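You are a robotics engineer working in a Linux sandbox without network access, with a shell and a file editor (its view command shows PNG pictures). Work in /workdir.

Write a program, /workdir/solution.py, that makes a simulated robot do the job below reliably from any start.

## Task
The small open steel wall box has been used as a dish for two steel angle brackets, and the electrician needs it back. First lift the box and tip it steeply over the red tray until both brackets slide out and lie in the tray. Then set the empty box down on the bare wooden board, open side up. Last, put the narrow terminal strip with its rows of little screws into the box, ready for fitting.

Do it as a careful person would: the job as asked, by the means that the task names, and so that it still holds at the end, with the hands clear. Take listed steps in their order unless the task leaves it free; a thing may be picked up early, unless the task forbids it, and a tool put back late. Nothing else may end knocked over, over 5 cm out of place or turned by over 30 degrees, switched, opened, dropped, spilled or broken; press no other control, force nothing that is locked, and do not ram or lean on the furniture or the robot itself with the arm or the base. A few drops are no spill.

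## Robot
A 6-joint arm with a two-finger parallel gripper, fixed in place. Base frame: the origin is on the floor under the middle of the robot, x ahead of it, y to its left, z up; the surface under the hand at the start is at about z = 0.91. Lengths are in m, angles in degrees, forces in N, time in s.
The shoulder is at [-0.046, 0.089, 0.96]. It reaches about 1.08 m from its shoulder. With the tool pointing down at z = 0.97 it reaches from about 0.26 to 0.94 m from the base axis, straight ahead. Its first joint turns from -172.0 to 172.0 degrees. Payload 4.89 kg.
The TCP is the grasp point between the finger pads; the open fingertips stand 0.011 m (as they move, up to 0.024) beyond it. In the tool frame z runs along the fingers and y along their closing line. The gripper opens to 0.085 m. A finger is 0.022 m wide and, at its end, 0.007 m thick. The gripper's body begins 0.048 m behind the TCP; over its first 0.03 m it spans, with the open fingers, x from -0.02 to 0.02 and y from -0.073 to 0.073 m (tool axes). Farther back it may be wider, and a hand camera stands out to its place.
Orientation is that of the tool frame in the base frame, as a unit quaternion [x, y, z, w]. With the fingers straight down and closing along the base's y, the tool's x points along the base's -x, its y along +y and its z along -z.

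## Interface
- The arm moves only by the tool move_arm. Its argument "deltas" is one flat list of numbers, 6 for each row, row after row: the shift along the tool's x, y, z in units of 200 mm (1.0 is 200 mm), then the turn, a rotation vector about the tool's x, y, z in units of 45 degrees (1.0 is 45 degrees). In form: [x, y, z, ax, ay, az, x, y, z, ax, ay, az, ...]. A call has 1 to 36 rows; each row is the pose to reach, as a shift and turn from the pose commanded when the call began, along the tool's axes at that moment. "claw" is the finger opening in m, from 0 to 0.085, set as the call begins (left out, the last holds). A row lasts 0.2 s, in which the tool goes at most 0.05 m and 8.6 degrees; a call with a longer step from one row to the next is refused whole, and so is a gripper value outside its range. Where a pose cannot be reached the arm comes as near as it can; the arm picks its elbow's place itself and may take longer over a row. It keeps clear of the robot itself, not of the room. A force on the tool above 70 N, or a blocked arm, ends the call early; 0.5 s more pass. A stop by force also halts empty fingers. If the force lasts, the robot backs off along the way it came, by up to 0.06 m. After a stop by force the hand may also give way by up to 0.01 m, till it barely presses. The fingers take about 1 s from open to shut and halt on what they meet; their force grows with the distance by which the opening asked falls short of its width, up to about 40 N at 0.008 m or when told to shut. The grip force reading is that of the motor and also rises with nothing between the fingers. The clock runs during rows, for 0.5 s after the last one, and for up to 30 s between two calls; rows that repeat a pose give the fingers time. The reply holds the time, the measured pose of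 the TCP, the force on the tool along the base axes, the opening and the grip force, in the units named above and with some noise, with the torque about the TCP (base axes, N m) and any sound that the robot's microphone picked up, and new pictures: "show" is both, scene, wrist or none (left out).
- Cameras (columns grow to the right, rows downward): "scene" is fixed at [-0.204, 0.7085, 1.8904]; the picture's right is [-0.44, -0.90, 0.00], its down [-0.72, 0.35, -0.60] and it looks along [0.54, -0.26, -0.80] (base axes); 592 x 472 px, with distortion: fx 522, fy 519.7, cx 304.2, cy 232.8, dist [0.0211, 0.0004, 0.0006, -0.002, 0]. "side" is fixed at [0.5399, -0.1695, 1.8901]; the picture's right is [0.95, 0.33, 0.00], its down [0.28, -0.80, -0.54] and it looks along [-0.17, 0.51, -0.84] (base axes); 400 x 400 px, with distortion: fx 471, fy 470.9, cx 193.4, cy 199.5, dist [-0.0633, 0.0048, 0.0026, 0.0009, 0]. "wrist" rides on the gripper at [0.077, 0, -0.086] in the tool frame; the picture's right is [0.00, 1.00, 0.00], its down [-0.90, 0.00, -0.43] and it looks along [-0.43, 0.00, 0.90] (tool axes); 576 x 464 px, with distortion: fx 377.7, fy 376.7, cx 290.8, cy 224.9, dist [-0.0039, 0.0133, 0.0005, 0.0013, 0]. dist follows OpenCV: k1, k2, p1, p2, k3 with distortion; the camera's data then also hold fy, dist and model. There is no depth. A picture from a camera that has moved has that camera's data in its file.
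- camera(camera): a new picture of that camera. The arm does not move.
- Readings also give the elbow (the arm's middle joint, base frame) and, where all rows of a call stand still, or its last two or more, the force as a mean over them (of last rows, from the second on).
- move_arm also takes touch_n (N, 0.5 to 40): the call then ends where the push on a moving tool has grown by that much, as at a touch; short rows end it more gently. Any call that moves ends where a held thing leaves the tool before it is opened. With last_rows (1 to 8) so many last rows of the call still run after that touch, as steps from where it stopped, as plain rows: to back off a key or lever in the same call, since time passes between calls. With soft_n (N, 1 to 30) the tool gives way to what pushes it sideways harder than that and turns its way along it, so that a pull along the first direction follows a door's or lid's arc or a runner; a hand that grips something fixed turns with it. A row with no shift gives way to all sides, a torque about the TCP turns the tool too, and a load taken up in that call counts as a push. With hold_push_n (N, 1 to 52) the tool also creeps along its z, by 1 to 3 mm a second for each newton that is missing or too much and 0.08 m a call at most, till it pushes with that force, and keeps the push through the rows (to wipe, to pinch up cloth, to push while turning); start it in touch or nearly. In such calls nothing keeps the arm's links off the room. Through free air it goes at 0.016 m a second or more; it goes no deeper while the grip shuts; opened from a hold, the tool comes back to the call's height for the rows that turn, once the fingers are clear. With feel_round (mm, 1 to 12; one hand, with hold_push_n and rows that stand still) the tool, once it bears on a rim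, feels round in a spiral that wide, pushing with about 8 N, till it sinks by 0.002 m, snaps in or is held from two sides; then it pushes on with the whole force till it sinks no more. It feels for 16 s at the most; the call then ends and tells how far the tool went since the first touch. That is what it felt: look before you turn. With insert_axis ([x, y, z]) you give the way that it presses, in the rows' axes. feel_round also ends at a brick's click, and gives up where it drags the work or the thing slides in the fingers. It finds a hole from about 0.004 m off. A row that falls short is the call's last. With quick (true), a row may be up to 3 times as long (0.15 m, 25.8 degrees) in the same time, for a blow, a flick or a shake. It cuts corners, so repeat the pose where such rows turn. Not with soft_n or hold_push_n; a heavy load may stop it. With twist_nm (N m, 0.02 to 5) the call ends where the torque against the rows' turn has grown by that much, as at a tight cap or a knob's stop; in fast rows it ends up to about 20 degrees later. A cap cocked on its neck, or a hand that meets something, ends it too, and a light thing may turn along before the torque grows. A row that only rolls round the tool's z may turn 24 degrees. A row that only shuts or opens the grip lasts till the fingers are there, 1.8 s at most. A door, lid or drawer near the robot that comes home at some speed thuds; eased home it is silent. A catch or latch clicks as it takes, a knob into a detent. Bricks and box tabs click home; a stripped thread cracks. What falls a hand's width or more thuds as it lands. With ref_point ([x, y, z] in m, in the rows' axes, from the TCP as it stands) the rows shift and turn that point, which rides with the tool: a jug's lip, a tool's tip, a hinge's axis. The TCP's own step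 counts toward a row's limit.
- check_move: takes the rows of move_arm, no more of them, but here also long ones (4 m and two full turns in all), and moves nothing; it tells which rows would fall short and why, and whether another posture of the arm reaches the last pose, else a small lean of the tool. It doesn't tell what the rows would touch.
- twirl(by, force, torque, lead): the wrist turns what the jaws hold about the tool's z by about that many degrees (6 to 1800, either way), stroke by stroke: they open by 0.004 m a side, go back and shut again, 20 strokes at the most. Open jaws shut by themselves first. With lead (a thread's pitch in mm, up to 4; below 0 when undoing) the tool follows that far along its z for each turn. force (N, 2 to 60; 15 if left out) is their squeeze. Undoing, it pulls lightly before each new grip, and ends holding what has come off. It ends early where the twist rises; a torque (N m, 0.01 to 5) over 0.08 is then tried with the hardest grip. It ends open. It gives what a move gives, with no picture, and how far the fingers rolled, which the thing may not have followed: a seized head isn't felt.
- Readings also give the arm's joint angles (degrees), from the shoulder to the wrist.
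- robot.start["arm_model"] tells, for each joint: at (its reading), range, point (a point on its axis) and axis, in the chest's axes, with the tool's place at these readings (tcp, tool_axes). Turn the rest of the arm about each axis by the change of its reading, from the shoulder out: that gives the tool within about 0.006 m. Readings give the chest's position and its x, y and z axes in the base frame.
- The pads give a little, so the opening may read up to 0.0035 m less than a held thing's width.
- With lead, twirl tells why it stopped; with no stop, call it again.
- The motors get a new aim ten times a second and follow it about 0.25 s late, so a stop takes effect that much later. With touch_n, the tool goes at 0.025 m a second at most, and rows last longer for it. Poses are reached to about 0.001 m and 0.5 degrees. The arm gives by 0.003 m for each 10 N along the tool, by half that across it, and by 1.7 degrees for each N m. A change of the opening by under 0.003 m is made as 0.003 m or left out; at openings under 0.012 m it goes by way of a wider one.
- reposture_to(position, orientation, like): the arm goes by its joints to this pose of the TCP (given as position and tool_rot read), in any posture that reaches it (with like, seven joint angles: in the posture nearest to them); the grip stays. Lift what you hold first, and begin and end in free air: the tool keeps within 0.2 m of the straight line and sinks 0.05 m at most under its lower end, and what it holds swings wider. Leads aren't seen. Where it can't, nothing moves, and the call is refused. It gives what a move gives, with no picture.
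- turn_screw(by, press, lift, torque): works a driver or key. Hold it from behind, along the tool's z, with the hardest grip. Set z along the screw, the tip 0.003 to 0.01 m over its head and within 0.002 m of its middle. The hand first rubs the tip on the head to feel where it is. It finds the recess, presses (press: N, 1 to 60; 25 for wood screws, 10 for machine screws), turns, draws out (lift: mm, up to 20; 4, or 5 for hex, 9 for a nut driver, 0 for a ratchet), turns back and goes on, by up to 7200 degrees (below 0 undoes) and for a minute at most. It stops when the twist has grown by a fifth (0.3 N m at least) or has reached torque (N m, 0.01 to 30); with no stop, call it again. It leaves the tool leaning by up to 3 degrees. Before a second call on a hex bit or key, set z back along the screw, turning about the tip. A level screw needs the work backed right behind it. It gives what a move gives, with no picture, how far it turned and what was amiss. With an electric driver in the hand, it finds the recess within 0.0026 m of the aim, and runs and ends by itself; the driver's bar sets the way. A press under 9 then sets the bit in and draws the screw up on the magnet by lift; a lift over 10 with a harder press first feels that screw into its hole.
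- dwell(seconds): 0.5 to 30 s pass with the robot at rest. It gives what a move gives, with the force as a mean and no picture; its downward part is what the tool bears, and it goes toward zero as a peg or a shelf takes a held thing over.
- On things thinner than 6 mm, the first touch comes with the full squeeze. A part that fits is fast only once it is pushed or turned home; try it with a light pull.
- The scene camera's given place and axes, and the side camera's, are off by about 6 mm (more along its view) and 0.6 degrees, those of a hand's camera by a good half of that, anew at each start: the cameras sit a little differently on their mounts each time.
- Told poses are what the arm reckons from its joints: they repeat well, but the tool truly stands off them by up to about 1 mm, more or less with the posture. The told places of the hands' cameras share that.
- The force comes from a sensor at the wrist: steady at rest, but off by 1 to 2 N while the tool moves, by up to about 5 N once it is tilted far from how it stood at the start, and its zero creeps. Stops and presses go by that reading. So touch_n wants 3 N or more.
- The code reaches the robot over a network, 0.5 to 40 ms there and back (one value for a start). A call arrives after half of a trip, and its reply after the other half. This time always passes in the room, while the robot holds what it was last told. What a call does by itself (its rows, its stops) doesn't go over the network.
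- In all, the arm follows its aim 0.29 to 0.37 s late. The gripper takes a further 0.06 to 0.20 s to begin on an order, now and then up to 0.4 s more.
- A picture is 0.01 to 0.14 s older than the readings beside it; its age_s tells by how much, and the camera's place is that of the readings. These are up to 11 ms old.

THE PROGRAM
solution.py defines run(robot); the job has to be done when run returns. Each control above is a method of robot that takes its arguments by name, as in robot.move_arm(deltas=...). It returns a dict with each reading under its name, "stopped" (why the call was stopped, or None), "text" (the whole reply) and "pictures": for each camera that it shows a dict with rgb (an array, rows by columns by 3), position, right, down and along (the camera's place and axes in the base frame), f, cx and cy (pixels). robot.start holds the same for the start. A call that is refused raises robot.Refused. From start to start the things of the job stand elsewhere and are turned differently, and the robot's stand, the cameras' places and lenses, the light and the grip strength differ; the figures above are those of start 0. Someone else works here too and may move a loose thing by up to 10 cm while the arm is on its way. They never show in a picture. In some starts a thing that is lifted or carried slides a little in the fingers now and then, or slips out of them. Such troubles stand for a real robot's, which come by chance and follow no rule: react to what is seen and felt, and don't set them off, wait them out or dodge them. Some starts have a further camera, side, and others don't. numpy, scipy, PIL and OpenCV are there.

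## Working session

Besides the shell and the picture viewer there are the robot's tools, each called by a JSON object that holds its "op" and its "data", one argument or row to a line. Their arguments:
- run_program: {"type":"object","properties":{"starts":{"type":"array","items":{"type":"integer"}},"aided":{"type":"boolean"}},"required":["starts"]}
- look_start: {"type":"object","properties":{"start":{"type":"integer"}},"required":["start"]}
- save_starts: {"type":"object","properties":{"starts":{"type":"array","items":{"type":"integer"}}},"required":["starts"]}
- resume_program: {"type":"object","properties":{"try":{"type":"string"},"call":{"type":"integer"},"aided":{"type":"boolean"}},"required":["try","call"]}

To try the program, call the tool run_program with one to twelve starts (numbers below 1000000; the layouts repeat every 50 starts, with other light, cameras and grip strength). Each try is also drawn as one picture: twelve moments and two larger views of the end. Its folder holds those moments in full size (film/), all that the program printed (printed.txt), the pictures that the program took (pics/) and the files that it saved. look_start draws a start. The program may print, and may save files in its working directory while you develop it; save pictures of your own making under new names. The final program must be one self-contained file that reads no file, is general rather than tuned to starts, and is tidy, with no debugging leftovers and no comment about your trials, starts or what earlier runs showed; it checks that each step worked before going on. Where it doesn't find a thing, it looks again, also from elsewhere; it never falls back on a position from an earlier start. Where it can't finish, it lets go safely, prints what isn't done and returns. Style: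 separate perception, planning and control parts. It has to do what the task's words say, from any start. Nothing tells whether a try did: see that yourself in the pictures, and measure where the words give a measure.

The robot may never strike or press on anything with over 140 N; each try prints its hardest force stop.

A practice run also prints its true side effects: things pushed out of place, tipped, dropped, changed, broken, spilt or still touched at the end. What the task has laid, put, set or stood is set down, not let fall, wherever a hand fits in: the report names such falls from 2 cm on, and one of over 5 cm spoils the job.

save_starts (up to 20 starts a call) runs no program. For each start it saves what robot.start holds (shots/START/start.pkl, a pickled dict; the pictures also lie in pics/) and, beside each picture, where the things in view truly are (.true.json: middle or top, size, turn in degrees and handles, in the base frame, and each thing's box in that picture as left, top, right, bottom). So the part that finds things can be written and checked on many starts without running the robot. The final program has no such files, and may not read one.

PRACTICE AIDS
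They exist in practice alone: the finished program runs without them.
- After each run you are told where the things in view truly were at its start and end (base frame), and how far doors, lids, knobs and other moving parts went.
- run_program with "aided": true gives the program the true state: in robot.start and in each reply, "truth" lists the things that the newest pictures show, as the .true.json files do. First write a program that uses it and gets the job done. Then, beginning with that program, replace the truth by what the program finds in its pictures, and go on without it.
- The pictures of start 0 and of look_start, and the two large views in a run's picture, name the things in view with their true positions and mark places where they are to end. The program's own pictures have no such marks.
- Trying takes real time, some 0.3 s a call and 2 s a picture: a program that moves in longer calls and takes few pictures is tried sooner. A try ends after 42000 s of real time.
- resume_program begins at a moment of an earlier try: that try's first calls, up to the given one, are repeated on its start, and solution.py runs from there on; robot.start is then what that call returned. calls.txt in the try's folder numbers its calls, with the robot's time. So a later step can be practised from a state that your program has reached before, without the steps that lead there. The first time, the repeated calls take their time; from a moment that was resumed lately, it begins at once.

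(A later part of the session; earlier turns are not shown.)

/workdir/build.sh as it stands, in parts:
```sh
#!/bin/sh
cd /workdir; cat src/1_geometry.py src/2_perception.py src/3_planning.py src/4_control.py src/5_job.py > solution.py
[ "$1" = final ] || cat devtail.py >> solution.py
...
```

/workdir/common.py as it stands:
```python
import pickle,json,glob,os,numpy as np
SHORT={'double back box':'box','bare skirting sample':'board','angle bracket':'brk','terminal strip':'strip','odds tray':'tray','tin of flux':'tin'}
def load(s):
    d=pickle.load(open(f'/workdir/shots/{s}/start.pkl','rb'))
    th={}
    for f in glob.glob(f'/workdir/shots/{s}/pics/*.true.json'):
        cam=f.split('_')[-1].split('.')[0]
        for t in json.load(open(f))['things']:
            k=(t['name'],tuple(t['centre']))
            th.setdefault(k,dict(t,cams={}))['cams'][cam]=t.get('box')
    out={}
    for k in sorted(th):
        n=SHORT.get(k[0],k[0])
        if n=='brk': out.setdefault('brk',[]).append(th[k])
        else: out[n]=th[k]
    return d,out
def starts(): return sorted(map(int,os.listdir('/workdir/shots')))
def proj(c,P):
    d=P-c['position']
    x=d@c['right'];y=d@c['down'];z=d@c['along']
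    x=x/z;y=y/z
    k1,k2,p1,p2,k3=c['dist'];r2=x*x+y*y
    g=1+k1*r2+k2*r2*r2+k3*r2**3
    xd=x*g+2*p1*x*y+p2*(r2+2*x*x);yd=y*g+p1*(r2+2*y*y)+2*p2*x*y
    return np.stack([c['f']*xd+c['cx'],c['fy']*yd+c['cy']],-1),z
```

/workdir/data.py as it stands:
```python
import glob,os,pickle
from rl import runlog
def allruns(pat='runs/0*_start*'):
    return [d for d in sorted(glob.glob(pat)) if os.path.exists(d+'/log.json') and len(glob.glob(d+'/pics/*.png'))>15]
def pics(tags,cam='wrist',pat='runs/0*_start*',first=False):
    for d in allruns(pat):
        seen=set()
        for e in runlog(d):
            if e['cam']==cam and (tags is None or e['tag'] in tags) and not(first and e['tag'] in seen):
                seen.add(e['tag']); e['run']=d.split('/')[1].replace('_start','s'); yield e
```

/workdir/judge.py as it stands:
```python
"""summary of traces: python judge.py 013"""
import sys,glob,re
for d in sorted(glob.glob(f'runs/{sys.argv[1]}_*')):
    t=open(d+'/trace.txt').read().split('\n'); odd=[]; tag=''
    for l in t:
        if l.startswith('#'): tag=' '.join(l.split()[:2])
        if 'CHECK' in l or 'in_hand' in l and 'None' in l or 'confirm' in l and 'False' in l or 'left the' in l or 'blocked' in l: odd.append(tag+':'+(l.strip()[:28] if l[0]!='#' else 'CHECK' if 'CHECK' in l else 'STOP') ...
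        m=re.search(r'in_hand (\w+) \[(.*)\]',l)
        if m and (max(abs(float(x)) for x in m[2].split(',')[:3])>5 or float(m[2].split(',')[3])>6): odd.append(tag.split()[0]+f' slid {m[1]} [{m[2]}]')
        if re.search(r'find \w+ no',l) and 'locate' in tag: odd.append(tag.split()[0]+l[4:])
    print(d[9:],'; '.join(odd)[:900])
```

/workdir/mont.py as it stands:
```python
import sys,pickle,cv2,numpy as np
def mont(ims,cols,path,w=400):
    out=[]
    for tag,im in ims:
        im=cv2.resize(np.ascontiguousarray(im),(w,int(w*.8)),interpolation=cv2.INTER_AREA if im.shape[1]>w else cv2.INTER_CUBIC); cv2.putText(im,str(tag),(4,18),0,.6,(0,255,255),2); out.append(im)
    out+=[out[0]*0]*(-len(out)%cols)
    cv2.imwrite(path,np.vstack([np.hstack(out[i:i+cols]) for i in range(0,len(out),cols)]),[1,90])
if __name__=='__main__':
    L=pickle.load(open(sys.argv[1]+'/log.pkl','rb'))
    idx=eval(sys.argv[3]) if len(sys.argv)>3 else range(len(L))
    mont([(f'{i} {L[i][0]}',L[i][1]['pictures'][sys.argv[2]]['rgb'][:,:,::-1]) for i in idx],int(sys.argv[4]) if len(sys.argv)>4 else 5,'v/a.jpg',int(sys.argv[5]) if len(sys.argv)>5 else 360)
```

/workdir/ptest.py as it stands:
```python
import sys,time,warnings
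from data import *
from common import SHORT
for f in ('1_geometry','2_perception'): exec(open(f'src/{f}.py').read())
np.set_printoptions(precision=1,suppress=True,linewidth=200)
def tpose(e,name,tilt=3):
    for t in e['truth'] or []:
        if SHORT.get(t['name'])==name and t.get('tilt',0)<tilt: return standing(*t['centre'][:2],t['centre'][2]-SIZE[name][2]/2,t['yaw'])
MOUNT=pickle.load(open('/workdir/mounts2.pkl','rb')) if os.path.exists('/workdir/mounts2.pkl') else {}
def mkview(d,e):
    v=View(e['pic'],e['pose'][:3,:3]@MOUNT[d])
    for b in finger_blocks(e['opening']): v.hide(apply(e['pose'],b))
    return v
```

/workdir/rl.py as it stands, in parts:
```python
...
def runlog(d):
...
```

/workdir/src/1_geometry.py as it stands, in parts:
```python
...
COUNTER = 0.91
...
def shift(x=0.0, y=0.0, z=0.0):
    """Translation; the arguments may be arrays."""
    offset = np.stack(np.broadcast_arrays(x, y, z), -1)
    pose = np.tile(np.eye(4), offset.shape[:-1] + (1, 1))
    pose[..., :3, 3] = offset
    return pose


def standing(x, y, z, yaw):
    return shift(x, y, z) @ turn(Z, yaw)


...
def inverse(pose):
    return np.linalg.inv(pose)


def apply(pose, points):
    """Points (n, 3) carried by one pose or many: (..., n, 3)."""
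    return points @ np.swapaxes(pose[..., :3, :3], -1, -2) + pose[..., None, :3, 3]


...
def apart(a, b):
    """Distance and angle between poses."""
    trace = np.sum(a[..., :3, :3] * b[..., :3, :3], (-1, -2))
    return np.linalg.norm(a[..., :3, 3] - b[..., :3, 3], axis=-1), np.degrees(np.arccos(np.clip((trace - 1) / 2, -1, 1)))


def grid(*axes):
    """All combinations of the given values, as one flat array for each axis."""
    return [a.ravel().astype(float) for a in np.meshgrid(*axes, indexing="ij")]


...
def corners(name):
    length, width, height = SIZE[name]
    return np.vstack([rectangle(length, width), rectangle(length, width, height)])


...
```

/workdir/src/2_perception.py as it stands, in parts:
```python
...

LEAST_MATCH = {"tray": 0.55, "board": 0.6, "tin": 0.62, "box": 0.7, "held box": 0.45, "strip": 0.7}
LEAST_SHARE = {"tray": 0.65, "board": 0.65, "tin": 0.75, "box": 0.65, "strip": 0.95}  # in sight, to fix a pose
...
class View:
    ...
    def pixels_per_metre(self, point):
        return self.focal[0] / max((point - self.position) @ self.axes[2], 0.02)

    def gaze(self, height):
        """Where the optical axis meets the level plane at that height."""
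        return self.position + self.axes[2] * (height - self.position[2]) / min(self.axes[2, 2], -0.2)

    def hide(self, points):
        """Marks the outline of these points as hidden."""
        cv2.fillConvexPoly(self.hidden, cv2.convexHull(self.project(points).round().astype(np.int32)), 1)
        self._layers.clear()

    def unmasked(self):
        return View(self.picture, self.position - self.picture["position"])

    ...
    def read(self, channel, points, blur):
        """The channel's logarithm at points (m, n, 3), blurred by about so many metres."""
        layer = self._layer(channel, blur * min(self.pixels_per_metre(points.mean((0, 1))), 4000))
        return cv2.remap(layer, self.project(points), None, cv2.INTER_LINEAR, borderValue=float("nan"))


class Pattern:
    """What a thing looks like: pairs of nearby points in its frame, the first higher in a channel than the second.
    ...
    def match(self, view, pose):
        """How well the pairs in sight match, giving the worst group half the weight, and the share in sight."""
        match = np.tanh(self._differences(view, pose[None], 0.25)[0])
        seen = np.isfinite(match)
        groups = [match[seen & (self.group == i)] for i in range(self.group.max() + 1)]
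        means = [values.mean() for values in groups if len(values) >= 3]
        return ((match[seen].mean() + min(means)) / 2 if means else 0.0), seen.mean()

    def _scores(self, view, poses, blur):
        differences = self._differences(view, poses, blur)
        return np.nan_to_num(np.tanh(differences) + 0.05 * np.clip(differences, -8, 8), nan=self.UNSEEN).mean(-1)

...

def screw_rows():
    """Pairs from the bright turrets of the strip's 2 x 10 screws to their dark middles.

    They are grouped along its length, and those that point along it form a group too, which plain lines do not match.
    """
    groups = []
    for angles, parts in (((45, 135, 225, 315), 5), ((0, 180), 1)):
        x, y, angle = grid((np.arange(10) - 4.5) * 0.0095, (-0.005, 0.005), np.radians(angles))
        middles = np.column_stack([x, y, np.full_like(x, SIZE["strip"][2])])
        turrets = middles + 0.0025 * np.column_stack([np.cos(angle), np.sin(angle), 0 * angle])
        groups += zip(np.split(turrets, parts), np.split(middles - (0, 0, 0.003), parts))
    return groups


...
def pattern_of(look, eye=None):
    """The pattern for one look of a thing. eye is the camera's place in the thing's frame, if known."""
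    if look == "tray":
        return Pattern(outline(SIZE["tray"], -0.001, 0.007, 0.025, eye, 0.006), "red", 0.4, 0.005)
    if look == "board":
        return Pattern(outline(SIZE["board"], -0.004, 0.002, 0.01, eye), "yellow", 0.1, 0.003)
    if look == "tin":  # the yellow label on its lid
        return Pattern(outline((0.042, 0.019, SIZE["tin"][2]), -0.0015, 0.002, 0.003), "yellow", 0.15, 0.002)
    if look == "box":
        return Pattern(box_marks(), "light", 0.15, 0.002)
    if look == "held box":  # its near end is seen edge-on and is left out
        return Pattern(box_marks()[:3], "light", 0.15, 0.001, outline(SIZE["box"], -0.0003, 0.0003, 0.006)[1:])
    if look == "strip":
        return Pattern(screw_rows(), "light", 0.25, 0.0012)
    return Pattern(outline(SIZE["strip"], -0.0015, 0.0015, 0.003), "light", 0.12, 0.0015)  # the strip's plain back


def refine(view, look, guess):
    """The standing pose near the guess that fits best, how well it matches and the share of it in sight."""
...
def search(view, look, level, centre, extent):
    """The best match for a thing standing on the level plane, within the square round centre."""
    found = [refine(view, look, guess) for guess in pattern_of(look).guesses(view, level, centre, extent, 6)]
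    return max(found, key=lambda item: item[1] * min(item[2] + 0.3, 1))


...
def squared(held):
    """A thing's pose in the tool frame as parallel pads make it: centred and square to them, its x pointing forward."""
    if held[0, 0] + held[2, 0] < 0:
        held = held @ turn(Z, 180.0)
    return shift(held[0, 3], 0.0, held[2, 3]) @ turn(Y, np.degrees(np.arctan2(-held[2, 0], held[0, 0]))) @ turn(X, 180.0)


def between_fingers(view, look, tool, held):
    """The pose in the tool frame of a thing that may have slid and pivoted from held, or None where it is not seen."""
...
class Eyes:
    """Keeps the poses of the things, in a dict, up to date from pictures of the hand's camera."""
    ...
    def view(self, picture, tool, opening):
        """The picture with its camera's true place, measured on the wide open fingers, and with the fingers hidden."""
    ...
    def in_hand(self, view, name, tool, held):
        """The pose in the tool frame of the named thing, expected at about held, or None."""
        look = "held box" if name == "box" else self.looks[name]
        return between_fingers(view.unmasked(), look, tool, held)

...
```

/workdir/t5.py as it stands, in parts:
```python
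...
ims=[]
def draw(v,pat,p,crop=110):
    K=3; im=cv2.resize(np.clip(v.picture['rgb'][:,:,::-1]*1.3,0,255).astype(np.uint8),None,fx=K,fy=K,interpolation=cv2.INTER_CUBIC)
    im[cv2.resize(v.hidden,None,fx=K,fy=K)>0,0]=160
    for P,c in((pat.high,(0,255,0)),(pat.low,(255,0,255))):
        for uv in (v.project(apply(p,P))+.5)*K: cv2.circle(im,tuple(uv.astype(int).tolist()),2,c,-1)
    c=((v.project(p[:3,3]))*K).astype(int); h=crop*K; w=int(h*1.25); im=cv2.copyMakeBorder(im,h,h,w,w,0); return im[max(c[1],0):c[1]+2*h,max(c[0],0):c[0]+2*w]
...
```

{"op": "run_program", "data": {
  "starts": [150,151,152,153,154,155,156,157,158,159,160,161]
}}

```text
start 150: the program ran to its end; ended at 144 s after 94 calls; force stops 0; side effects: none; picture: runs/013_start150/film.png
truly, at the start (base frame, m): double back box middle [0.465, 0.437, 0.926], turned 45.0 degrees; odds tray middle [0.383, 0.734, 0.94], turned 122.0 degrees; angle bracket middle [0.444, 0.416, 0.934], turned 45.0 degrees; angle bracket middle [0.487, 0.458, 0.934], turned 45.0 degrees; bare skirting sample middle [0.591, 0.595, 0.919], turned -125.0 degrees; terminal strip middle [0.466, 0.124, 0.918], turned 137.0 degrees
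truly, at the end (base frame, m): double back box middle [0.591, 0.595, 0.944], turned 55.0 degrees; odds tray middle [0.381, 0.732, 0.94], turned 121.0 degrees; angle bracket middle [0.418, 0.676, 0.934], turned -124.0 degrees; angle bracket middle [0.462, 0.698, 0.934], turned 106.0 degrees; bare skirting sample middle [0.591, 0.595, 0.919], turned -125.0 degrees; terminal strip middle [0.591, 0.594, 0.94], turned 55.0 degrees; far top drawer middle [0.391, 0.438, 0.759], slid to 0.0 (shut 0.0, open 0.42)
truly, parts that move: far top drawer slides from 0 (shut) to 420 (open) mm: 0 at the start, 0 to 0 on the way, 0 at the end; far middle drawer slides from 0 (shut) to 420 (open) mm: 0 at the start, 0 to 0 on the way, 0 at the end
brackets 4

start 151: the program ran to its end; ended at 135 s after 77 calls; force stops 0; side effects: none; picture: runs/013_start151/film.png
truly, at the start (base frame, m): double back box middle [0.58, 0.319, 0.926], turned 0.0 degrees; odds tray middle [0.729, 0.479, 0.94], turned -176.0 degrees; angle bracket middle [0.55, 0.319, 0.934], turned 0.0 degrees; angle bracket middle [0.61, 0.319, 0.934], turned 0.0 degrees; bare skirting sample middle [0.899, 0.105, 0.919], turned -91.0 degrees; terminal strip middle [0.579, 0.219, 0.918], turned 136.0 degrees
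truly, at the end (base frame, m): double back box middle [0.89, 0.104, 0.944], turned -71.0 degrees; odds tray middle [0.728, 0.479, 0.94], turned -176.0 degrees; angle bracket middle [0.677, 0.484, 0.934], turned 21.0 degrees; angle bracket middle [0.711, 0.531, 0.934], turned 92.0 degrees; bare skirting sample middle [0.899, 0.105, 0.919], turned -91.0 degrees; terminal strip middle [0.891, 0.105, 0.94], turned 109.0 degrees; tin of flux middle [0.72, 0.129, 0.932], turned 0.0 degrees; far top drawer middle [0.687, 0.234, 0.759], slid to 0.0 (shut 0.0, open 0.42)
truly, parts that move: far top drawer slides from 0 (shut) to 420 (open) mm: 0 at the start, 0 to 0 on the way, 0 at the end; far middle drawer slides from 0 (shut) to 420 (open) mm: 0 at the start, 0 to 0 on the way, 0 at the end
brackets 4

start 152: the program ran to its end; ended at 368 s after 277 calls; force stops 0; side effects: back box2 is still touched; picture: runs/013_start152/film.png
truly, at the start (base frame, m): double back box middle [0.45, 0.492, 0.926], turned 45.0 degrees; odds tray middle [0.494, 0.829, 0.94], turned 160.0 degrees; angle bracket middle [0.429, 0.471, 0.934], turned 45.0 degrees; angle bracket middle [0.471, 0.513, 0.934], turned 45.0 degrees; bare skirting sample middle [0.721, 0.664, 0.919], turned 26.0 degrees; terminal strip middle [0.568, 0.409, 0.918], turned -80.0 degrees
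truly, at the end (base frame, m): double back box middle [0.254, 0.69, 1.187], turned 83.0 degrees; odds tray middle [0.494, 0.829, 0.94], turned 160.0 degrees; angle bracket middle [0.25, 0.659, 1.192], turned 83.0 degrees; angle bracket middle [0.258, 0.719, 1.197], turned 83.0 degrees; bare skirting sample middle [0.721, 0.664, 0.919], turned 26.0 degrees; terminal strip middle [0.568, 0.409, 0.918], turned -80.0 degrees
truly, parts that move: far top drawer slides from 0 (shut) to 420 (open) mm: 0 at the start, 0 to 0 on the way, 0 at the end; far middle drawer slides from 0 (shut) to 420 (open) mm: 0 at the start, 0 to 0 on the way, 0 at the end
Setback while trying to tip the brackets into the tray: could not bring the box over the tray.
Setback while trying to tip the brackets into the tray: could not bring the box over the tray.
Setback while trying to tip the brackets into the tray: could not bring the box over the tray.
Setback while trying to tip the brackets into the tray: could not bring the box over the tray.
Setback while trying to tip the brackets into the tray: could not bring the box over the tray.
Setback while trying to tip the brackets into the tray: could not bring the box over the tray.
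Setback while trying to tip the brackets into the tray: could not bring the box over the tray.
Setback while trying to tip the brackets into the tray: could not bring the box over the tray.
Not done: tip the brackets into the tray; stand the box on the board; lay the strip in the box

start 153: the program ran to its end; ended at 60 s after 37 calls; force stops 0; side effects: none; picture: runs/013_start153/film.png
truly, at the start (base frame, m): double back box middle [0.483, 0.479, 0.926], turned 45.0 degrees; odds tray middle [0.291, 0.678, 0.94], turned 28.0 degrees; angle bracket middle [0.462, 0.457, 0.934], turned 45.0 degrees; angle bracket middle [0.504, 0.5, 0.934], turned 45.0 degrees; bare skirting sample middle [0.799, 0.737, 0.919], turned 130.0 degrees; terminal strip middle [0.675, 0.524, 0.918], turned -159.0 degrees
truly, at the end (base frame, m): double back box middle [0.483, 0.479, 0.926], turned 45.0 degrees; odds tray middle [0.291, 0.678, 0.94], turned 28.0 degrees; angle bracket middle [0.462, 0.457, 0.934], turned 45.0 degrees; angle bracket middle [0.504, 0.5, 0.934], turned 45.0 degrees; bare skirting sample middle [0.799, 0.737, 0.919], turned 130.0 degrees; terminal strip middle [0.675, 0.524, 0.918], turned -159.0 degrees; oven temperature dial middle [0.894, -0.109, 0.809], turned to 0.0 degrees (shut 0.0, open 260.0)
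truly, parts that move: far top drawer slides from 0 (shut) to 420 (open) mm: 0 at the start, 0 to 0 on the way, 0 at the end; oven mode dial turns from 0 (shut) to 270 (open) degrees: 0 at the start, 0 to 0 on the way, 0 at the end; oven temperature dial turns from 0 (shut) to 260 (open) degrees: 0 at the start, 0 to 0 on the way, 0 at the end
Not found: strip
Not done: tip the brackets into the tray; stand the box on the board; lay the strip in the box

start 154: the program ran to its end; ended at 130 s after 79 calls; force stops 0; side effects: none; picture: runs/013_start154/film.png
truly, at the start (base frame, m): double back box middle [0.504, 0.616, 0.926], turned 45.0 degrees; odds tray middle [0.393, 0.918, 0.94], turned 80.0 degrees; angle bracket middle [0.482, 0.595, 0.934], turned 45.0 degrees; angle bracket middle [0.525, 0.638, 0.934], turned 45.0 degrees; bare skirting sample middle [0.726, 0.788, 0.919], turned 31.0 degrees; terminal strip middle [0.451, 0.428, 0.918], turned 101.0 degrees
truly, at the end (base frame, m): double back box middle [0.727, 0.787, 0.944], turned 30.0 degrees; odds tray middle [0.391, 0.914, 0.94], turned 80.0 degrees; angle bracket middle [0.39, 0.832, 0.934], turned 67.0 degrees; angle bracket middle [0.387, 0.895, 0.934], turned -73.0 degrees; bare skirting sample middle [0.726, 0.788, 0.919], turned 31.0 degrees; terminal strip middle [0.728, 0.785, 0.94], turned -150.0 degrees
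truly, parts that move: far middle drawer slides from 0 (shut) to 420 (open) mm: 0 at the start, 0 to 0 on the way, 0 at the end
brackets 2

start 155: the program ran to its end; ended at 117 s after 78 calls; force stops 0; side effects: none; picture: runs/013_start155/film.png
truly, at the start (base frame, m): double back box middle [0.54, 0.493, 0.926], turned 45.0 degrees; odds tray middle [0.352, 0.743, 0.94], turned -40.0 degrees; angle bracket middle [0.518, 0.472, 0.934], turned 45.0 degrees; angle bracket middle [0.561, 0.514, 0.934], turned 45.0 degrees; bare skirting sample middle [0.705, 0.647, 0.919], turned -65.0 degrees; terminal strip middle [0.644, 0.415, 0.918], turned 44.0 degrees
truly, at the end (base frame, m): double back box middle [0.699, 0.636, 0.944], turned 95.0 degrees; odds tray middle [0.352, 0.743, 0.94], turned -40.0 degrees; angle bracket middle [0.456, 0.712, 0.934], turned 61.0 degrees; angle bracket middle [0.371, 0.668, 0.934], turned -111.0 degrees; bare skirting sample middle [0.705, 0.647, 0.919], turned -65.0 degrees; terminal strip middle [0.699, 0.635, 0.94], turned 95.0 degrees; far top drawer middle [0.533, 0.651, 0.759], slid to 0.0 (shut 0.0, open 0.42)
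truly, parts that move: far top drawer slides from 0 (shut) to 420 (open) mm: 0 at the start, 0 to 0 on the way, 0 at the end; oven mode dial turns from 0 (shut) to 270 (open) degrees: 0 at the start, 0 to 0 on the way, 0 at the end; far middle drawer slides from 0 (shut) to 420 (open) mm: 0 at the start, 0 to 0 on the way, 0 at the end
brackets 2

start 156: the program ran to its end; ended at 168 s after 97 calls; force stops 0; side effects: none; picture: runs/013_start156/film.png
truly, at the start (base frame, m): double back box middle [0.62, -0.365, 0.926], turned -45.0 degrees; odds tray middle [0.745, -0.078, 0.94], turned -82.0 degrees; angle bracket middle [0.599, -0.344, 0.934], turned -45.0 degrees; angle bracket middle [0.642, -0.387, 0.934], turned -45.0 degrees; bare skirting sample middle [0.884, -0.476, 0.919], turned -34.0 degrees; terminal strip middle [0.409, -0.382, 0.918], turned -97.0 degrees
truly, at the end (base frame, m): double back box middle [0.883, -0.477, 0.944], turned -28.0 degrees; odds tray middle [0.744, -0.077, 0.94], turned -82.0 degrees; angle bracket middle [0.679, 0.034, 0.934], turned 58.0 degrees; angle bracket middle [0.705, -0.029, 0.934], turned -148.0 degrees; bare skirting sample middle [0.884, -0.476, 0.919], turned -34.0 degrees; terminal strip middle [0.882, -0.478, 0.94], turned 152.0 degrees; far top drawer middle [0.651, -0.32, 0.759], slid to 0.0 (shut 0.0, open 0.42)
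truly, parts that move: far top drawer slides from 0 (shut) to 420 (open) mm: 0 at the start, 0 to 0 on the way, 0 at the end; far middle drawer slides from 0 (shut) to 420 (open) mm: 0 at the start, 0 to 0 on the way, 0 at the end; oven mode dial turns from 0 (shut) to 270 (open) degrees: 0 at the start, 0 to 0 on the way, 0 at the end
brackets 2

start 157: the program ran to its end; ended at 60 s after 37 calls; force stops 0; side effects: none; picture: runs/013_start157/film.png
truly, at the start (base frame, m): double back box middle [0.486, 0.546, 0.926], turned 45.0 degrees; odds tray middle [0.226, 0.769, 0.94], turned 30.0 degrees; angle bracket middle [0.465, 0.525, 0.934], turned 45.0 degrees; angle bracket middle [0.507, 0.568, 0.934], turned 45.0 degrees; bare skirting sample middle [0.68, 0.749, 0.919], turned -130.0 degrees; terminal strip middle [0.623, 0.595, 0.918], turned 59.0 degrees
truly, at the end (base frame, m): double back box middle [0.486, 0.546, 0.926], turned 45.0 degrees; odds tray middle [0.226, 0.769, 0.94], turned 30.0 degrees; angle bracket middle [0.465, 0.525, 0.934], turned 45.0 degrees; angle bracket middle [0.507, 0.568, 0.934], turned 45.0 degrees; bare skirting sample middle [0.68, 0.749, 0.919], turned -130.0 degrees; terminal strip middle [0.623, 0.595, 0.918], turned 59.0 degrees; oven temperature dial middle [0.894, -0.038, 0.809], turned to 0.0 degrees (shut 0.0, open 260.0)
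truly, parts that move: oven mode dial turns from 0 (shut) to 270 (open) degrees: 0 at the start, 0 to 0 on the way, 0 at the end; oven temperature dial turns from 0 (shut) to 260 (open) degrees: 0 at the start, 0 to 0 on the way, 0 at the end
Not found: strip
Not done: tip the brackets into the tray; stand the box on the board; lay the strip in the box

start 158: the program ran to its end; ended at 185 s after 131 calls; force stops 0; side effects: none; picture: runs/013_start158/film.png
truly, at the start (base frame, m): double back box middle [0.428, -0.314, 0.926], turned -45.0 degrees; odds tray middle [0.692, -0.379, 0.94], turned 128.0 degrees; angle bracket middle [0.407, -0.293, 0.934], turned -45.0 degrees; angle bracket middle [0.449, -0.336, 0.934], turned -45.0 degrees; bare skirting sample middle [0.571, -0.64, 0.919], turned 46.0 degrees; terminal strip middle [0.282, -0.373, 0.918], turned -113.0 degrees
truly, at the end (base frame, m): double back box middle [0.564, -0.637, 0.944], turned -117.0 degrees; odds tray middle [0.691, -0.377, 0.94], turned 127.0 degrees; angle bracket middle [0.608, -0.379, 0.934], turned -38.0 degrees; angle bracket middle [0.693, -0.462, 0.934], turned 32.0 degrees; bare skirting sample middle [0.571, -0.64, 0.919], turned 46.0 degrees; terminal strip middle [0.563, -0.638, 0.94], turned -118.0 degrees; far top drawer middle [0.509, -0.32, 0.759], slid to 0.0 (shut 0.0, open 0.42); tin of flux middle [0.393, -0.548, 0.932], turned -45.0 degrees
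truly, parts that move: far top drawer slides from 0 (shut) to 420 (open) mm: 0 at the start, 0 to 0 on the way, 0 at the end; far middle drawer slides from 0 (shut) to 420 (open) mm: 0 at the start, 0 to 0 on the way, 0 at the end; oven mode dial turns from 0 (shut) to 270 (open) degrees: 0 at the start, 0 to 0 on the way, 0 at the end
Setback while trying to lay the strip in the box: could not set the strip down.
brackets 2

start 159: the program ran to its end; ended at 146 s after 86 calls; force stops 0; side effects: none; picture: runs/013_start159/film.png
truly, at the start (base frame, m): double back box middle [0.532, 0.501, 0.926], turned 45.0 degrees; odds tray middle [0.528, 0.905, 0.94], turned -138.0 degrees; angle bracket middle [0.511, 0.479, 0.934], turned 45.0 degrees; angle bracket middle [0.553, 0.522, 0.934], turned 45.0 degrees; bare skirting sample middle [0.748, 0.773, 0.919], turned 153.0 degrees; terminal strip middle [0.566, 0.443, 0.918], turned 46.0 degrees
truly, at the end (base frame, m): double back box middle [0.744, 0.771, 0.944], turned 6.0 degrees; odds tray middle [0.529, 0.902, 0.94], turned -137.0 degrees; angle bracket middle [0.489, 0.798, 0.934], turned 23.0 degrees; angle bracket middle [0.494, 0.828, 0.936], turned -36.0 degrees; bare skirting sample middle [0.748, 0.773, 0.919], turned 153.0 degrees; terminal strip middle [0.741, 0.769, 0.94], turned -168.0 degrees
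truly, parts that move: far middle drawer slides from 0 (shut) to 420 (open) mm: 0 at the start, 0 to 0 on the way, 0 at the end
brackets 2

start 160: the program ran to its end; ended at 156 s after 102 calls; force stops 0; side effects: none; picture: runs/013_start160/film.png
truly, at the start (base frame, m): double back box middle [0.62, 0.591, 0.926], turned 45.0 degrees; odds tray middle [0.569, 0.848, 0.94], turned -119.0 degrees; angle bracket middle [0.598, 0.57, 0.934], turned 45.0 degrees; angle bracket middle [0.641, 0.612, 0.934], turned 45.0 degrees; bare skirting sample middle [0.825, 0.711, 0.919], turned 66.0 degrees; terminal strip middle [0.571, 0.374, 0.918], turned -61.0 degrees
truly, at the end (base frame, m): double back box middle [0.825, 0.71, 0.944], turned 66.0 degrees; odds tray middle [0.568, 0.847, 0.94], turned -119.0 degrees; angle bracket middle [0.564, 0.755, 0.934], turned 74.0 degrees; angle bracket middle [0.567, 0.742, 0.936], turned -121.0 degrees; bare skirting sample middle [0.825, 0.711, 0.919], turned 66.0 degrees; terminal strip middle [0.824, 0.709, 0.94], turned -114.0 degrees; far top drawer middle [0.568, 0.615, 0.759], slid to 0.0 (shut 0.0, open 0.42); tin of flux middle [0.853, 0.556, 0.932], turned 45.0 degrees
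truly, parts that move: far top drawer slides from 0 (shut) to 420 (open) mm: 0 at the start, 0 to 0 on the way, 0 at the end; far middle drawer slides from 0 (shut) to 420 (open) mm: 0 at the start, 0 to 0 on the way, 0 at the end; oven mode dial turns from 0 (shut) to 270 (open) degrees: 0 at the start, 0 to 0 on the way, 0 at the end
brackets 2

start 161: the program ran to its end; ended at 367 s after 288 calls; force stops 0; side effects: back box2 is still touched; picture: runs/013_start161/film.png
truly, at the start (base frame, m): double back box middle [0.356, -0.323, 0.926], turned -45.0 degrees; odds tray middle [0.69, -0.266, 0.94], turned -112.0 degrees; angle bracket middle [0.334, -0.302, 0.934], turned -45.0 degrees; angle bracket middle [0.377, -0.344, 0.934], turned -45.0 degrees; bare skirting sample middle [0.59, -0.626, 0.919], turned -42.0 degrees; terminal strip middle [0.266, -0.406, 0.918], turned -64.0 degrees; tin of flux middle [0.32, -0.556, 0.932], turned -45.0 degrees
truly, at the end (base frame, m): double back box middle [0.599, -0.058, 1.229], turned 7.0 degrees; odds tray middle [0.69, -0.266, 0.94], turned -112.0 degrees; angle bracket middle [0.605, -0.068, 1.236], turned 7.0 degrees; angle bracket middle [0.643, -0.058, 1.225], turned 7.0 degrees; bare skirting sample middle [0.59, -0.626, 0.919], turned -42.0 degrees; terminal strip middle [0.266, -0.406, 0.918], turned -64.0 degrees
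truly, parts that move: far top drawer slides from 0 (shut) to 420 (open) mm: 0 at the start, 0 to 0 on the way, 0 at the end; oven mode dial turns from 0 (shut) to 270 (open) degrees: 0 at the start, 0 to 0 on the way, 0 at the end; far middle drawer slides from 0 (shut) to 420 (open) mm: 0 at the start, 0 to 0 on the way, 0 at the end
Setback while trying to tip the brackets into the tray: could not bring the box over the tray.
Setback while trying to tip the brackets into the tray: could not bring the box over the tray.
Setback while trying to tip the brackets into the tray: could not bring the box over the tray.
Setback while trying to tip the brackets into the tray: could not bring the box over the tray.
Setback while trying to tip the brackets into the tray: could not bring the box over the tray.
Setback while trying to tip the brackets into the tray: could not bring the box over the tray.
Setback while trying to tip the brackets into the tray: could not bring the box over the tray.
Setback while trying to tip the brackets into the tray: could not bring the box over the tray.
Not done: tip the brackets into the tray; stand the box on the board; lay the strip in the box
```

```bash
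cd /workdir && python judge.py 013 | cut -c1-420; grep -A22 -m1 hold_over runs/013_start152/trace.txt | cut -c1-130;  grep -A8 -m1 hold_over runs/013_start161/trace.txt | cut -c1-130; grep -A28 -m1 lay_strip/put runs/013_start158/trace.txt | cut -c1-130
```

```text
start150 #54 slid box [3.6, -0.7, -6.6, 6.9]; #57 slid box [-5.4, 0.2, -11.3, 11.5]; #80 slid strip [-0.1, 0.1, -6.6, 0.6]
start151 
start152 #40 empty_box/hold_over_tray:confirm tray False; #43 find tray no; #46 empty_box/hold_over_tray:confirm tray False; #49 find tray no; #52 empty_box/hold_over_tray:confirm tray False; #55 find tray no; #58 empty_box/hold_over_tray:confirm tray False; #61 find tray no; #64 empty_box/hold_over_tray:confirm tray False; #67 find tray no; #70 empty_box/hold_over_tray:confirm tray False; #73 find tray no; #76 empty
start153 
start154 #31 slid box [-2.5, -0.8, -6.2, 6.9]; #46 slid box [2.4, -0.9, -8.7, 5.7]
start155 #45 slid box [1.3, -0.0, -5.3, 4.9]
start156 #42 slid box [14.0, -0.2, 1.8, 4.8]; #64 lay_strip/pick/close_on:in_hand strip None; #78 slid strip [0.9, -0.5, -5.1, 0.6]; #81 lay_strip/put:confirm box False
start157 
start158 #51 slid box [7.0, -0.8, -0.7, 1.3]; #79 lay_strip/put:confirm box False; #85 lay_strip/put:confirm box False; #91 lay_strip/put:confirm box False; #97 lay_strip/put:confirm box False; #103 lay_strip/put:confirm box False; #109 lay_strip/put:confirm box False; #115 lay_strip/put:confirm box False
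start159 
start160 #67 lay_strip/pick/close_on:in_hand strip None; #86 lay_strip/put:confirm box False
start161 #51 empty_box/hold_over_tray:confirm tray False; #54 find tray no; #57 empty_box/hold_over_tray:confirm tray False; #60 find tray no; #63 empty_box/hold_over_tray:confirm tray False; #66 find tray no; #69 empty_box/hold_over_tray:confirm tray False; #72 find tray no; #75 empty_box/hold_over_tray:confirm tray False; #78 find tray no; #81 empty_box/hold_over_tray:confirm tray False; #84 find tray no; #87 empty
#39 empty_box/hold_over_tray/go t=46.0 cpu=11 p=[0.4727, 0.792, 1.0122] op=0.072 F=[1.4, 1.0, -4.0]   
#40 empty_box/hold_over_tray picture
     in_hand box [-1.1, -0.0, -0.8, 1.5]
     find tray no
     confirm tray False
#42 empty_box/hold_over_tray/locate/go t=49.6 cpu=12 p=[0.2507, 0.6605, 1.1928] op=0.072 F=[0.8, 1.0, -5.3]   
#43 empty_box/hold_over_tray/locate picture
     in_hand box [0.3, 0.5, -0.1, 0.8]
     find tray no
     confirm tray True
#45 empty_box/hold_over_tray/go t=53.8 cpu=13 p=[0.4734, 0.7938, 1.0138] op=0.072 F=[1.1, 1.1, -4.5]   
#46 empty_box/hold_over_tray picture
     in_hand box [-0.5, -0.1, 0.0, 0.7]
     find tray no
     confirm tray False
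#48 empty_box/hold_over_tray/locate/go t=57.4 cpu=14 p=[0.2505, 0.6607, 1.1928] op=0.072 F=[0.6, 1.2, -4.9]   
#49 empty_box/hold_over_tray/locate picture
     in_hand box [0.5, 0.5, -0.1, 0.7]
     find tray no
     confirm tray True
#51 empty_box/hold_over_tray/go t=61.6 cpu=15 p=[0.4735, 0.7929, 1.0133] op=0.072 F=[0.6, 1.3, -4.2]   
#52 empty_box/hold_over_tray picture
     in_hand box [0.3, -0.0, -0.1, 0.1]
#50 empty_box/hold_over_tray/go t=61.8 cpu=7 p=[0.6499, -0.2475, 1.0116] op=0.072 F=[-0.7, -1.2, -2.9]   
#51 empty_box/hold_over_tray picture
     in_hand box [-1.2, -0.2, -1.4, 0.7]
     find tray no
     confirm tray False
#53 empty_box/hold_over_tray/locate/go t=65.5 cpu=7 p=[0.5717, -0.0602, 1.2451] op=0.072 F=[-0.4, -0.8, -3.2]   
#54 empty_box/hold_over_tray/locate picture
     in_hand box [1.5, -0.2, -0.4, 0.6]
     find tray no
#78 lay_strip/put/go t=126.4 cpu=23 p=[0.5651, -0.6338, 1.0074] op=0.02 F=[-1.3, -1.7, -0.1]   
#79 lay_strip/put picture
     in_hand strip [-0.2, 0.2, -0.5, 0.4]
     find box no
     confirm box False
#81 lay_strip/put/locate/go t=129.8 cpu=25 p=[0.568, -0.4729, 1.1023] op=0.02 F=[-1.1, -1.2, 0.8]   
#82 lay_strip/put/locate picture
     in_hand strip [-0.3, -0.0, 0.7, 0.2]
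     find box box [ 0.5618 -0.6388  0.928 ] yaw -117.3 tilt 0.0
#84 lay_strip/put/go t=132.3 cpu=25 p=[0.5641, -0.6346, 1.0072] op=0.02 F=[-0.5, -1.1, 0.5]   
#85 lay_strip/put picture
     in_hand strip [0.5, -0.2, -0.5, 0.2]
     find box no
     confirm box False
#87 lay_strip/put/locate/go t=135.7 cpu=27 p=[0.5674, -0.4731, 1.103] op=0.02 F=[-1.2, -1.2, 0.0]   
#88 lay_strip/put/locate picture
     in_hand strip [-0.6, 0.1, 0.1, 0.2]
     find box box [ 0.5619 -0.6387  0.928 ] yaw -117.4 tilt 0.0
#90 lay_strip/put/go t=138.2 cpu=27 p=[0.5644, -0.6351, 1.0082] op=0.02 F=[-0.7, -1.7, 0.7]   
#91 lay_strip/put picture
     in_hand strip [0.8, 0.3, -2.2, 0.6]
     find box no
     confirm box False
#93 lay_strip/put/locate/go t=141.7 cpu=28 p=[0.5676, -0.4728, 1.1029] op=0.02 F=[-0.7, -0.9, 0.7]   
#94 lay_strip/put/locate picture
     in_hand strip [-0.5, 0.0, 0.1, 0.1]
     find box box [ 0.5617 -0.6385  0.928 ] yaw -117.4 tilt 0.0
#96 lay_strip/put/go t=144.5 cpu=29 p=[0.5637, -0.6349, 1.0101] op=0.02 F=[-0.6, -1.0, 0.5]   
#97 lay_strip/put picture
```

```bash
cd /workdir && cat > t12.py <<'E'
exec(open('/workdir/t5.py').read().split("if __name__")[0])
def views(d):
    E=Eyes({})
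    for e in runlog(d):
        if e['cam']=='wrist' and e['n']>0: yield e,E.view(e['pic'],e['pose'],e['opening'])
if __name__=='__main__':
  for d,t in(('runs/013_start153',standing(.675,.524,.91,-159)),('runs/013_start157',standing(.623,.595,.91,59))):
    for e,v in views(d):
        if pattern_of('strip').match(v,t)[1]>.3:
            p,m,s=refine(v,'strip',t); q,m2,s2=search(v,'strip',COUNTER,v.gaze(COUNTER),.33); print(d,e['n'],'ppm',round(v.pixels_per_metre(t[:3,3])),'refine %.2f %.2f'%(m,s),'search %.2f %.2f %.3f'%(m2,s2,apart(q,t)[0])); ims.append((e['n'],draw(v,Pattern([(np.zeros((1,3)),)*2],'light',1,1),p,60)))
  for d in('runs/013_start152','runs/013_start161'):
    ims.append([(d[-3:],e['pic']['rgb'][:,:,::-1]) for e in runlog(d) if e['tag'].endswith('hold_over_tray')][0])
  mont(ims,4,'v/a.jpg',400)
E
python t12.py
```

```text
runs/013_start153 3 ppm 895 refine 0.34 0.88 search 0.36 0.68 0.028
runs/013_start153 6 ppm 900 refine 0.43 1.00 search 0.43 1.00 0.000
runs/013_start153 9 ppm 868 refine 0.67 0.90 search 0.68 0.80 0.015
runs/013_start153 12 ppm 853 refine 0.51 0.34 search 0.24 1.00 0.216
runs/013_start153 15 ppm 956 refine 0.54 1.00 search 0.54 1.00 0.006
runs/013_start153 18 ppm 1049 refine 0.60 0.80 search 0.69 0.70 0.015
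runs/013_start157 3 ppm 902 refine 0.63 0.77 search 0.64 0.77 0.002
runs/013_start157 6 ppm 894 refine 0.66 1.00 search 0.66 1.00 0.002
runs/013_start157 9 ppm 868 refine 0.56 0.96 search 0.56 0.96 0.003
runs/013_start157 15 ppm 960 refine 0.50 1.00 search 0.50 1.00 0.002
runs/013_start157 18 ppm 1042 refine 0.51 0.98 search 0.56 1.00 0.006
```

View /workdir/v/a.jpg

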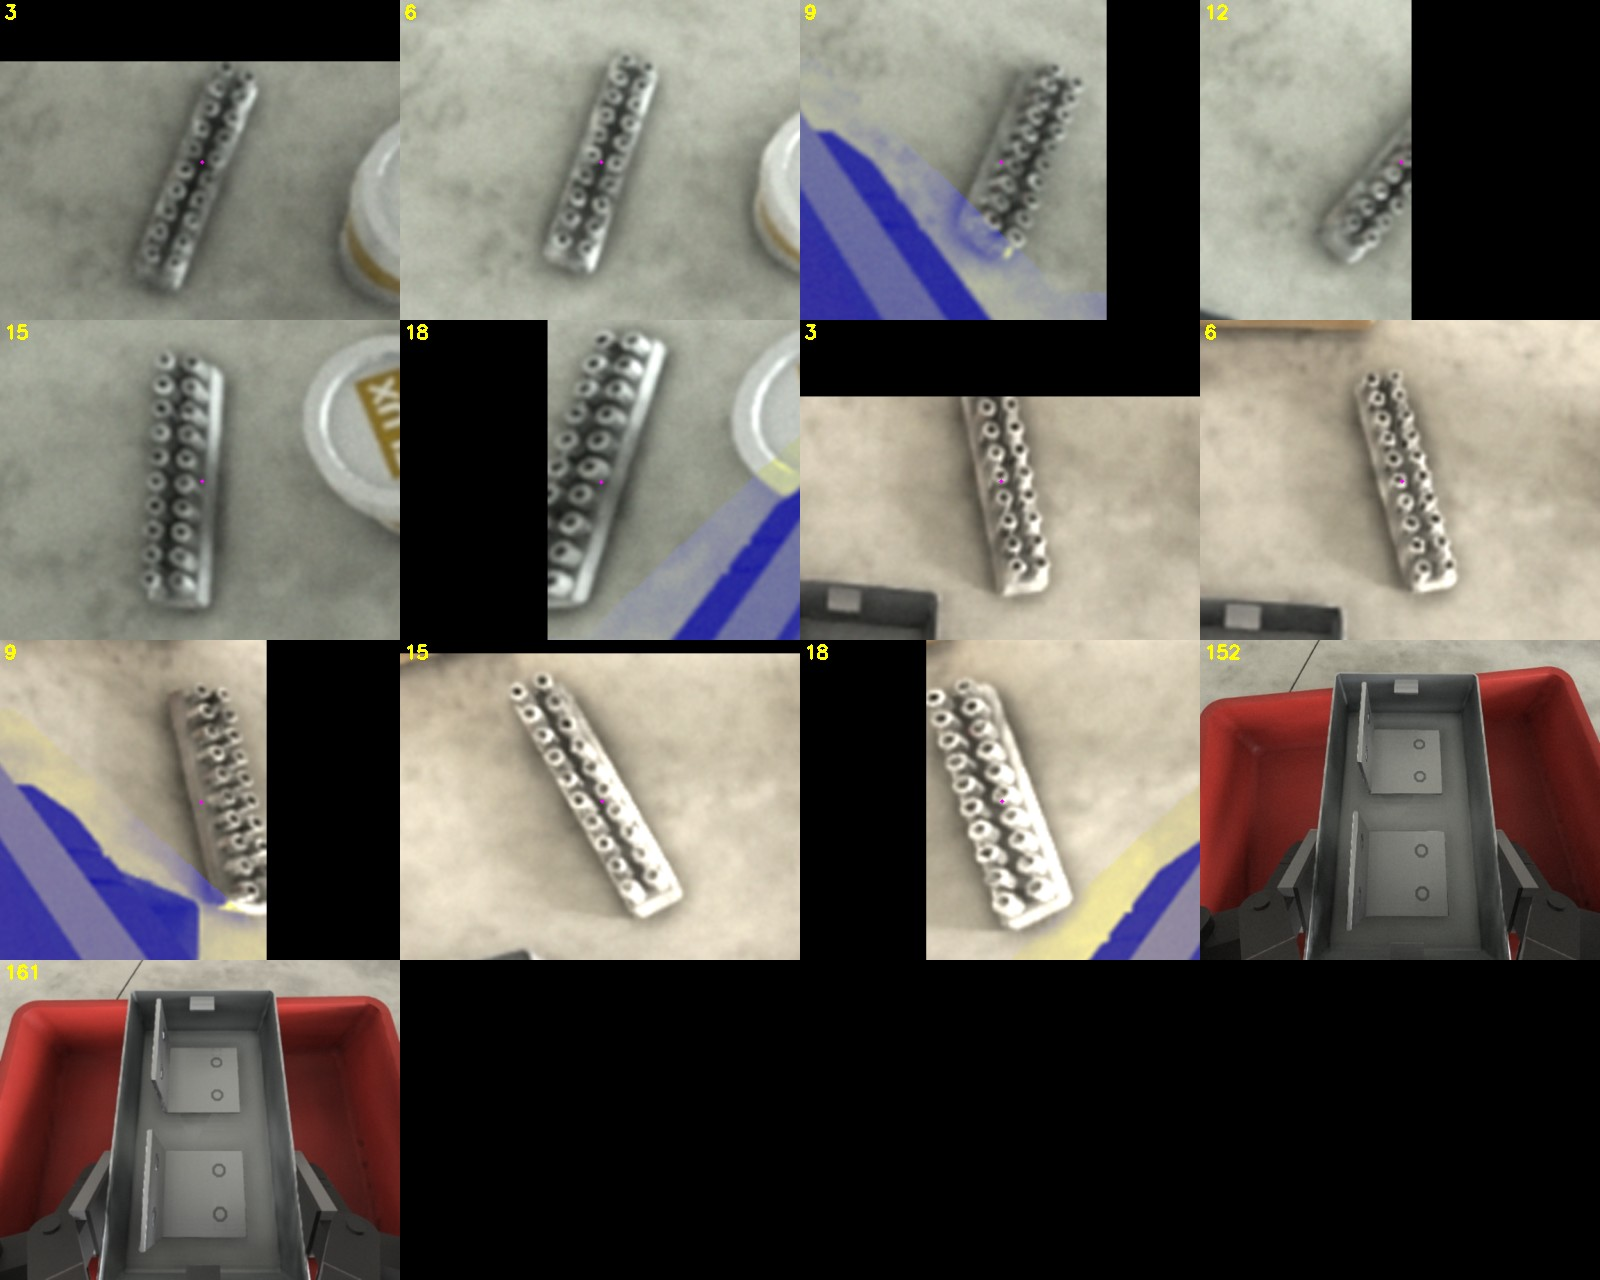

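```bash
cd /workdir && cat > t13.py <<'E'
exec(open('/workdir/ptest.py').read())
# plan view of the strip's top averaged over near views, at several heights
from mont import mont
V=[]
for d in allruns('runs/01[0]*'):
    for e in runlog(d):
        if e['cam']=='wrist' and e['tag'] in('strip_near','strip_down','strip_far','see_strip','survey'):
            t=tpose(e,'strip')
            if t is None: continue
            v=mkview(d,e); p,m,s=refine(v,'strip',t)
            if s>.99 and apart(p,t)[0]<.004: V.append((v,t,e['tag']))
from scipy.optimize import minimize
def mk(pitch,half,h,r,sunk):
    x,y,a=grid((np.arange(10)-4.5)*pitch,(-half,half),np.radians(np.arange(0,360,45))); m=np.column_stack([x,y,0*x+h])
    return Pattern([(m+r*np.column_stack([np.cos(a),np.sin(a),0*a]),m-(0,0,sunk))],'light',1.,.0012)
for tags in(('strip_down',),('strip_near',),('strip_far','see_strip'),('survey',)):
    out=[]
    for v,t,tag in [x for x in V if x[2] in tags][:12]:
        f=lambda q:-mk(q[0]*1e-3,q[1]*1e-3,.016,q[2]*1e-3,q[3]*1e-3)._scores(v,(t@standing(q[4]*1e-3,q[5]*1e-3,0,q[6]))[None],.25)[0]
        x0=np.array([9.5,5,2.5,0,0,0,0.]); r=minimize(f,x0,method='Nelder-Mead',options=dict(initial_simplex=np.vstack([x0,x0+np.diag([.1,.3,.3,1,1,1,1])]),maxfev=900)); out.append(r.x)
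    print(tags,len(out),np.median(out,0).round(2).tolist(),np.std(out,0).round(2).tolist())
E
python t13.py
```

```text
('strip_down',) 4 [9.54, 4.98, 2.56, 1.8, 0.5, -0.63, 0.13] [0.03, 0.04, 0.03, 0.63, 0.76, 0.31, 0.25]
('strip_near',) 11 [9.52, 5.0, 2.56, 2.84, 0.19, -0.33, 0.14] [0.04, 0.07, 0.03, 0.71, 0.75, 0.48, 0.3]
('strip_far', 'see_strip') 12 [9.49, 4.98, 2.59, 1.01, 0.05, -0.5, 0.15] [0.03, 0.05, 0.04, 0.68, 0.54, 0.72, 0.19]
('survey',) 12 [9.55, 5.09, 2.57, 0.19, 0.02, -0.69, 0.08] [0.02, 0.04, 0.06, 0.57, 0.78, 1.14, 0.18]
```

```bash
cd /workdir && python - <<'E'
s=open('src/2_perception.py').read()
s=s.replace("def screw_rows():","def screw_rows(depth):").replace("to their dark middles.\n","to their dark middles, so far down.\n")
s=s.replace("middles - (0, 0, 0.003)","middles - (0, 0, depth)").replace("* 0.0095,","* 0.00952,").replace("middles + 0.0025 *","middles + 0.00256 *")
s=s.replace('''        return Pattern(screw_rows(), "light", 0.25, 0.0012)
''','''        return Pattern(screw_rows(0.0005), "light", 0.15, 0.0012)
    if look == "held strip":  # near enough to see down into the turrets
        return Pattern(screw_rows(0.003), "light", 0.25, 0.0012)
''')
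s=s.replace('''"held box": 0.45, "strip": 0.7}''','''"held box": 0.45, "strip": 0.7, "held strip": 0.7}''')
s=s.replace('''        look = "held box" if name == "box" else self.looks[name]
        return between_fingers(view.unmasked(), look, tool, held)''','''        return between_fingers(view.unmasked(), "held " + self.looks[name], tool, held)''')
open('src/2_perception.py','w').write(s)
E
python t12.py | cut -c9-; python t4.py strip; cat > t14.py <<'E'
exec(open('/workdir/t12.py').read().split("if __name__")[0])
import re
for d in sorted(glob.glob('runs/013*')):
    tr=open(d+'/trace.txt').read()
    m=re.findall(r'#(\d+) stand_box/check_box/locate picture\n\s+find box box \[(.*?)\] yaw (\S+)',tr)
    if not m: continue
    t=standing(*map(float,m[-1][1].split()),float(m[-1][2]))
    for e,v in views(d):
        if e['tag']=='lay_strip/put':
            h=between_fingers(v.unmasked(),'held strip',e['pose'],squared(inverse(e['pose'])@shift(z=.052)@t))
            if h is not None: v.hide(apply(e['pose']@h,corners('strip')*1.05))
            pat=pattern_of('box'); p=max(t@shift(*grid(*[np.linspace(-0.002, 0.002, 5)] * 2)),key=lambda p:pat.match(v,p)); print(d[-3:],np.round(pat.match(v,p),2).tolist(),end=' ')
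            if d[-3:] in('158','156','160'): ims.append((d[-3:],draw(v,pat,p,170)))
            break
mont(ims,3,'v/a.jpg',600)
E
python t14.py
```

```text
_start153 3 ppm 895 refine 0.74 0.98 search 0.74 0.98 0.002
_start153 6 ppm 900 refine 0.78 1.00 search 0.78 1.00 0.001
_start153 9 ppm 868 refine 0.62 0.98 search 0.75 0.70 0.028
_start153 12 ppm 853 refine 0.64 0.29 search 0.14 1.00 0.209
_start153 15 ppm 956 refine 0.84 1.00 search 0.84 1.00 0.001
_start153 18 ppm 1049 refine 0.93 0.78 search 0.94 0.78 0.000
_start157 3 ppm 902 refine 0.97 0.80 search 0.97 0.80 0.002
_start157 6 ppm 894 refine 0.94 1.00 search 0.94 1.00 0.002
_start157 9 ppm 868 refine 0.88 0.88 search 0.88 0.88 0.004
_start157 15 ppm 960 refine 0.89 1.00 search 0.89 1.00 0.004
_start157 18 ppm 1042 refine 0.91 0.99 search 0.91 0.99 0.004multiprocessing.pool.RemoteTraceback: 
"""
Traceback (most recent call last):
  File "/workdir/t4.py", line 13, in job
    v=mkview(d,e); g=v.gaze(COUNTER)
  File "<string>", line 11, in mkview
KeyError: 'runs/013_start150'
"""

The above exception was the direct cause of the following exception:

Traceback (most recent call last):
  File "/workdir/t4.py", line 19, in <module>
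    R=sum(Pool(2).map(job,allruns()),[]); pickle.dump(R,open('/tmp/R.pkl','wb'))
          ~~~~~~~~~~~^^^^^^^^^^^^^^^
KeyError: 'runs/013_start150'
Traceback (most recent call last):
  File "/workdir/t14.py", line 1, in <module>
    exec(open('/workdir/t12.py').read().split("if __name__")[0])
    ~~~~^^^^^^^^^^^^^^^^^^^^^^^^^^^^^^^^^^^^^^^^^^^^^^^^^^^^^^^^
  File "<string>", line 1
    exec(open('/workdir/t5.py').read().split("
                                             ^
SyntaxError: unterminated string literal (detected at line 1)
```

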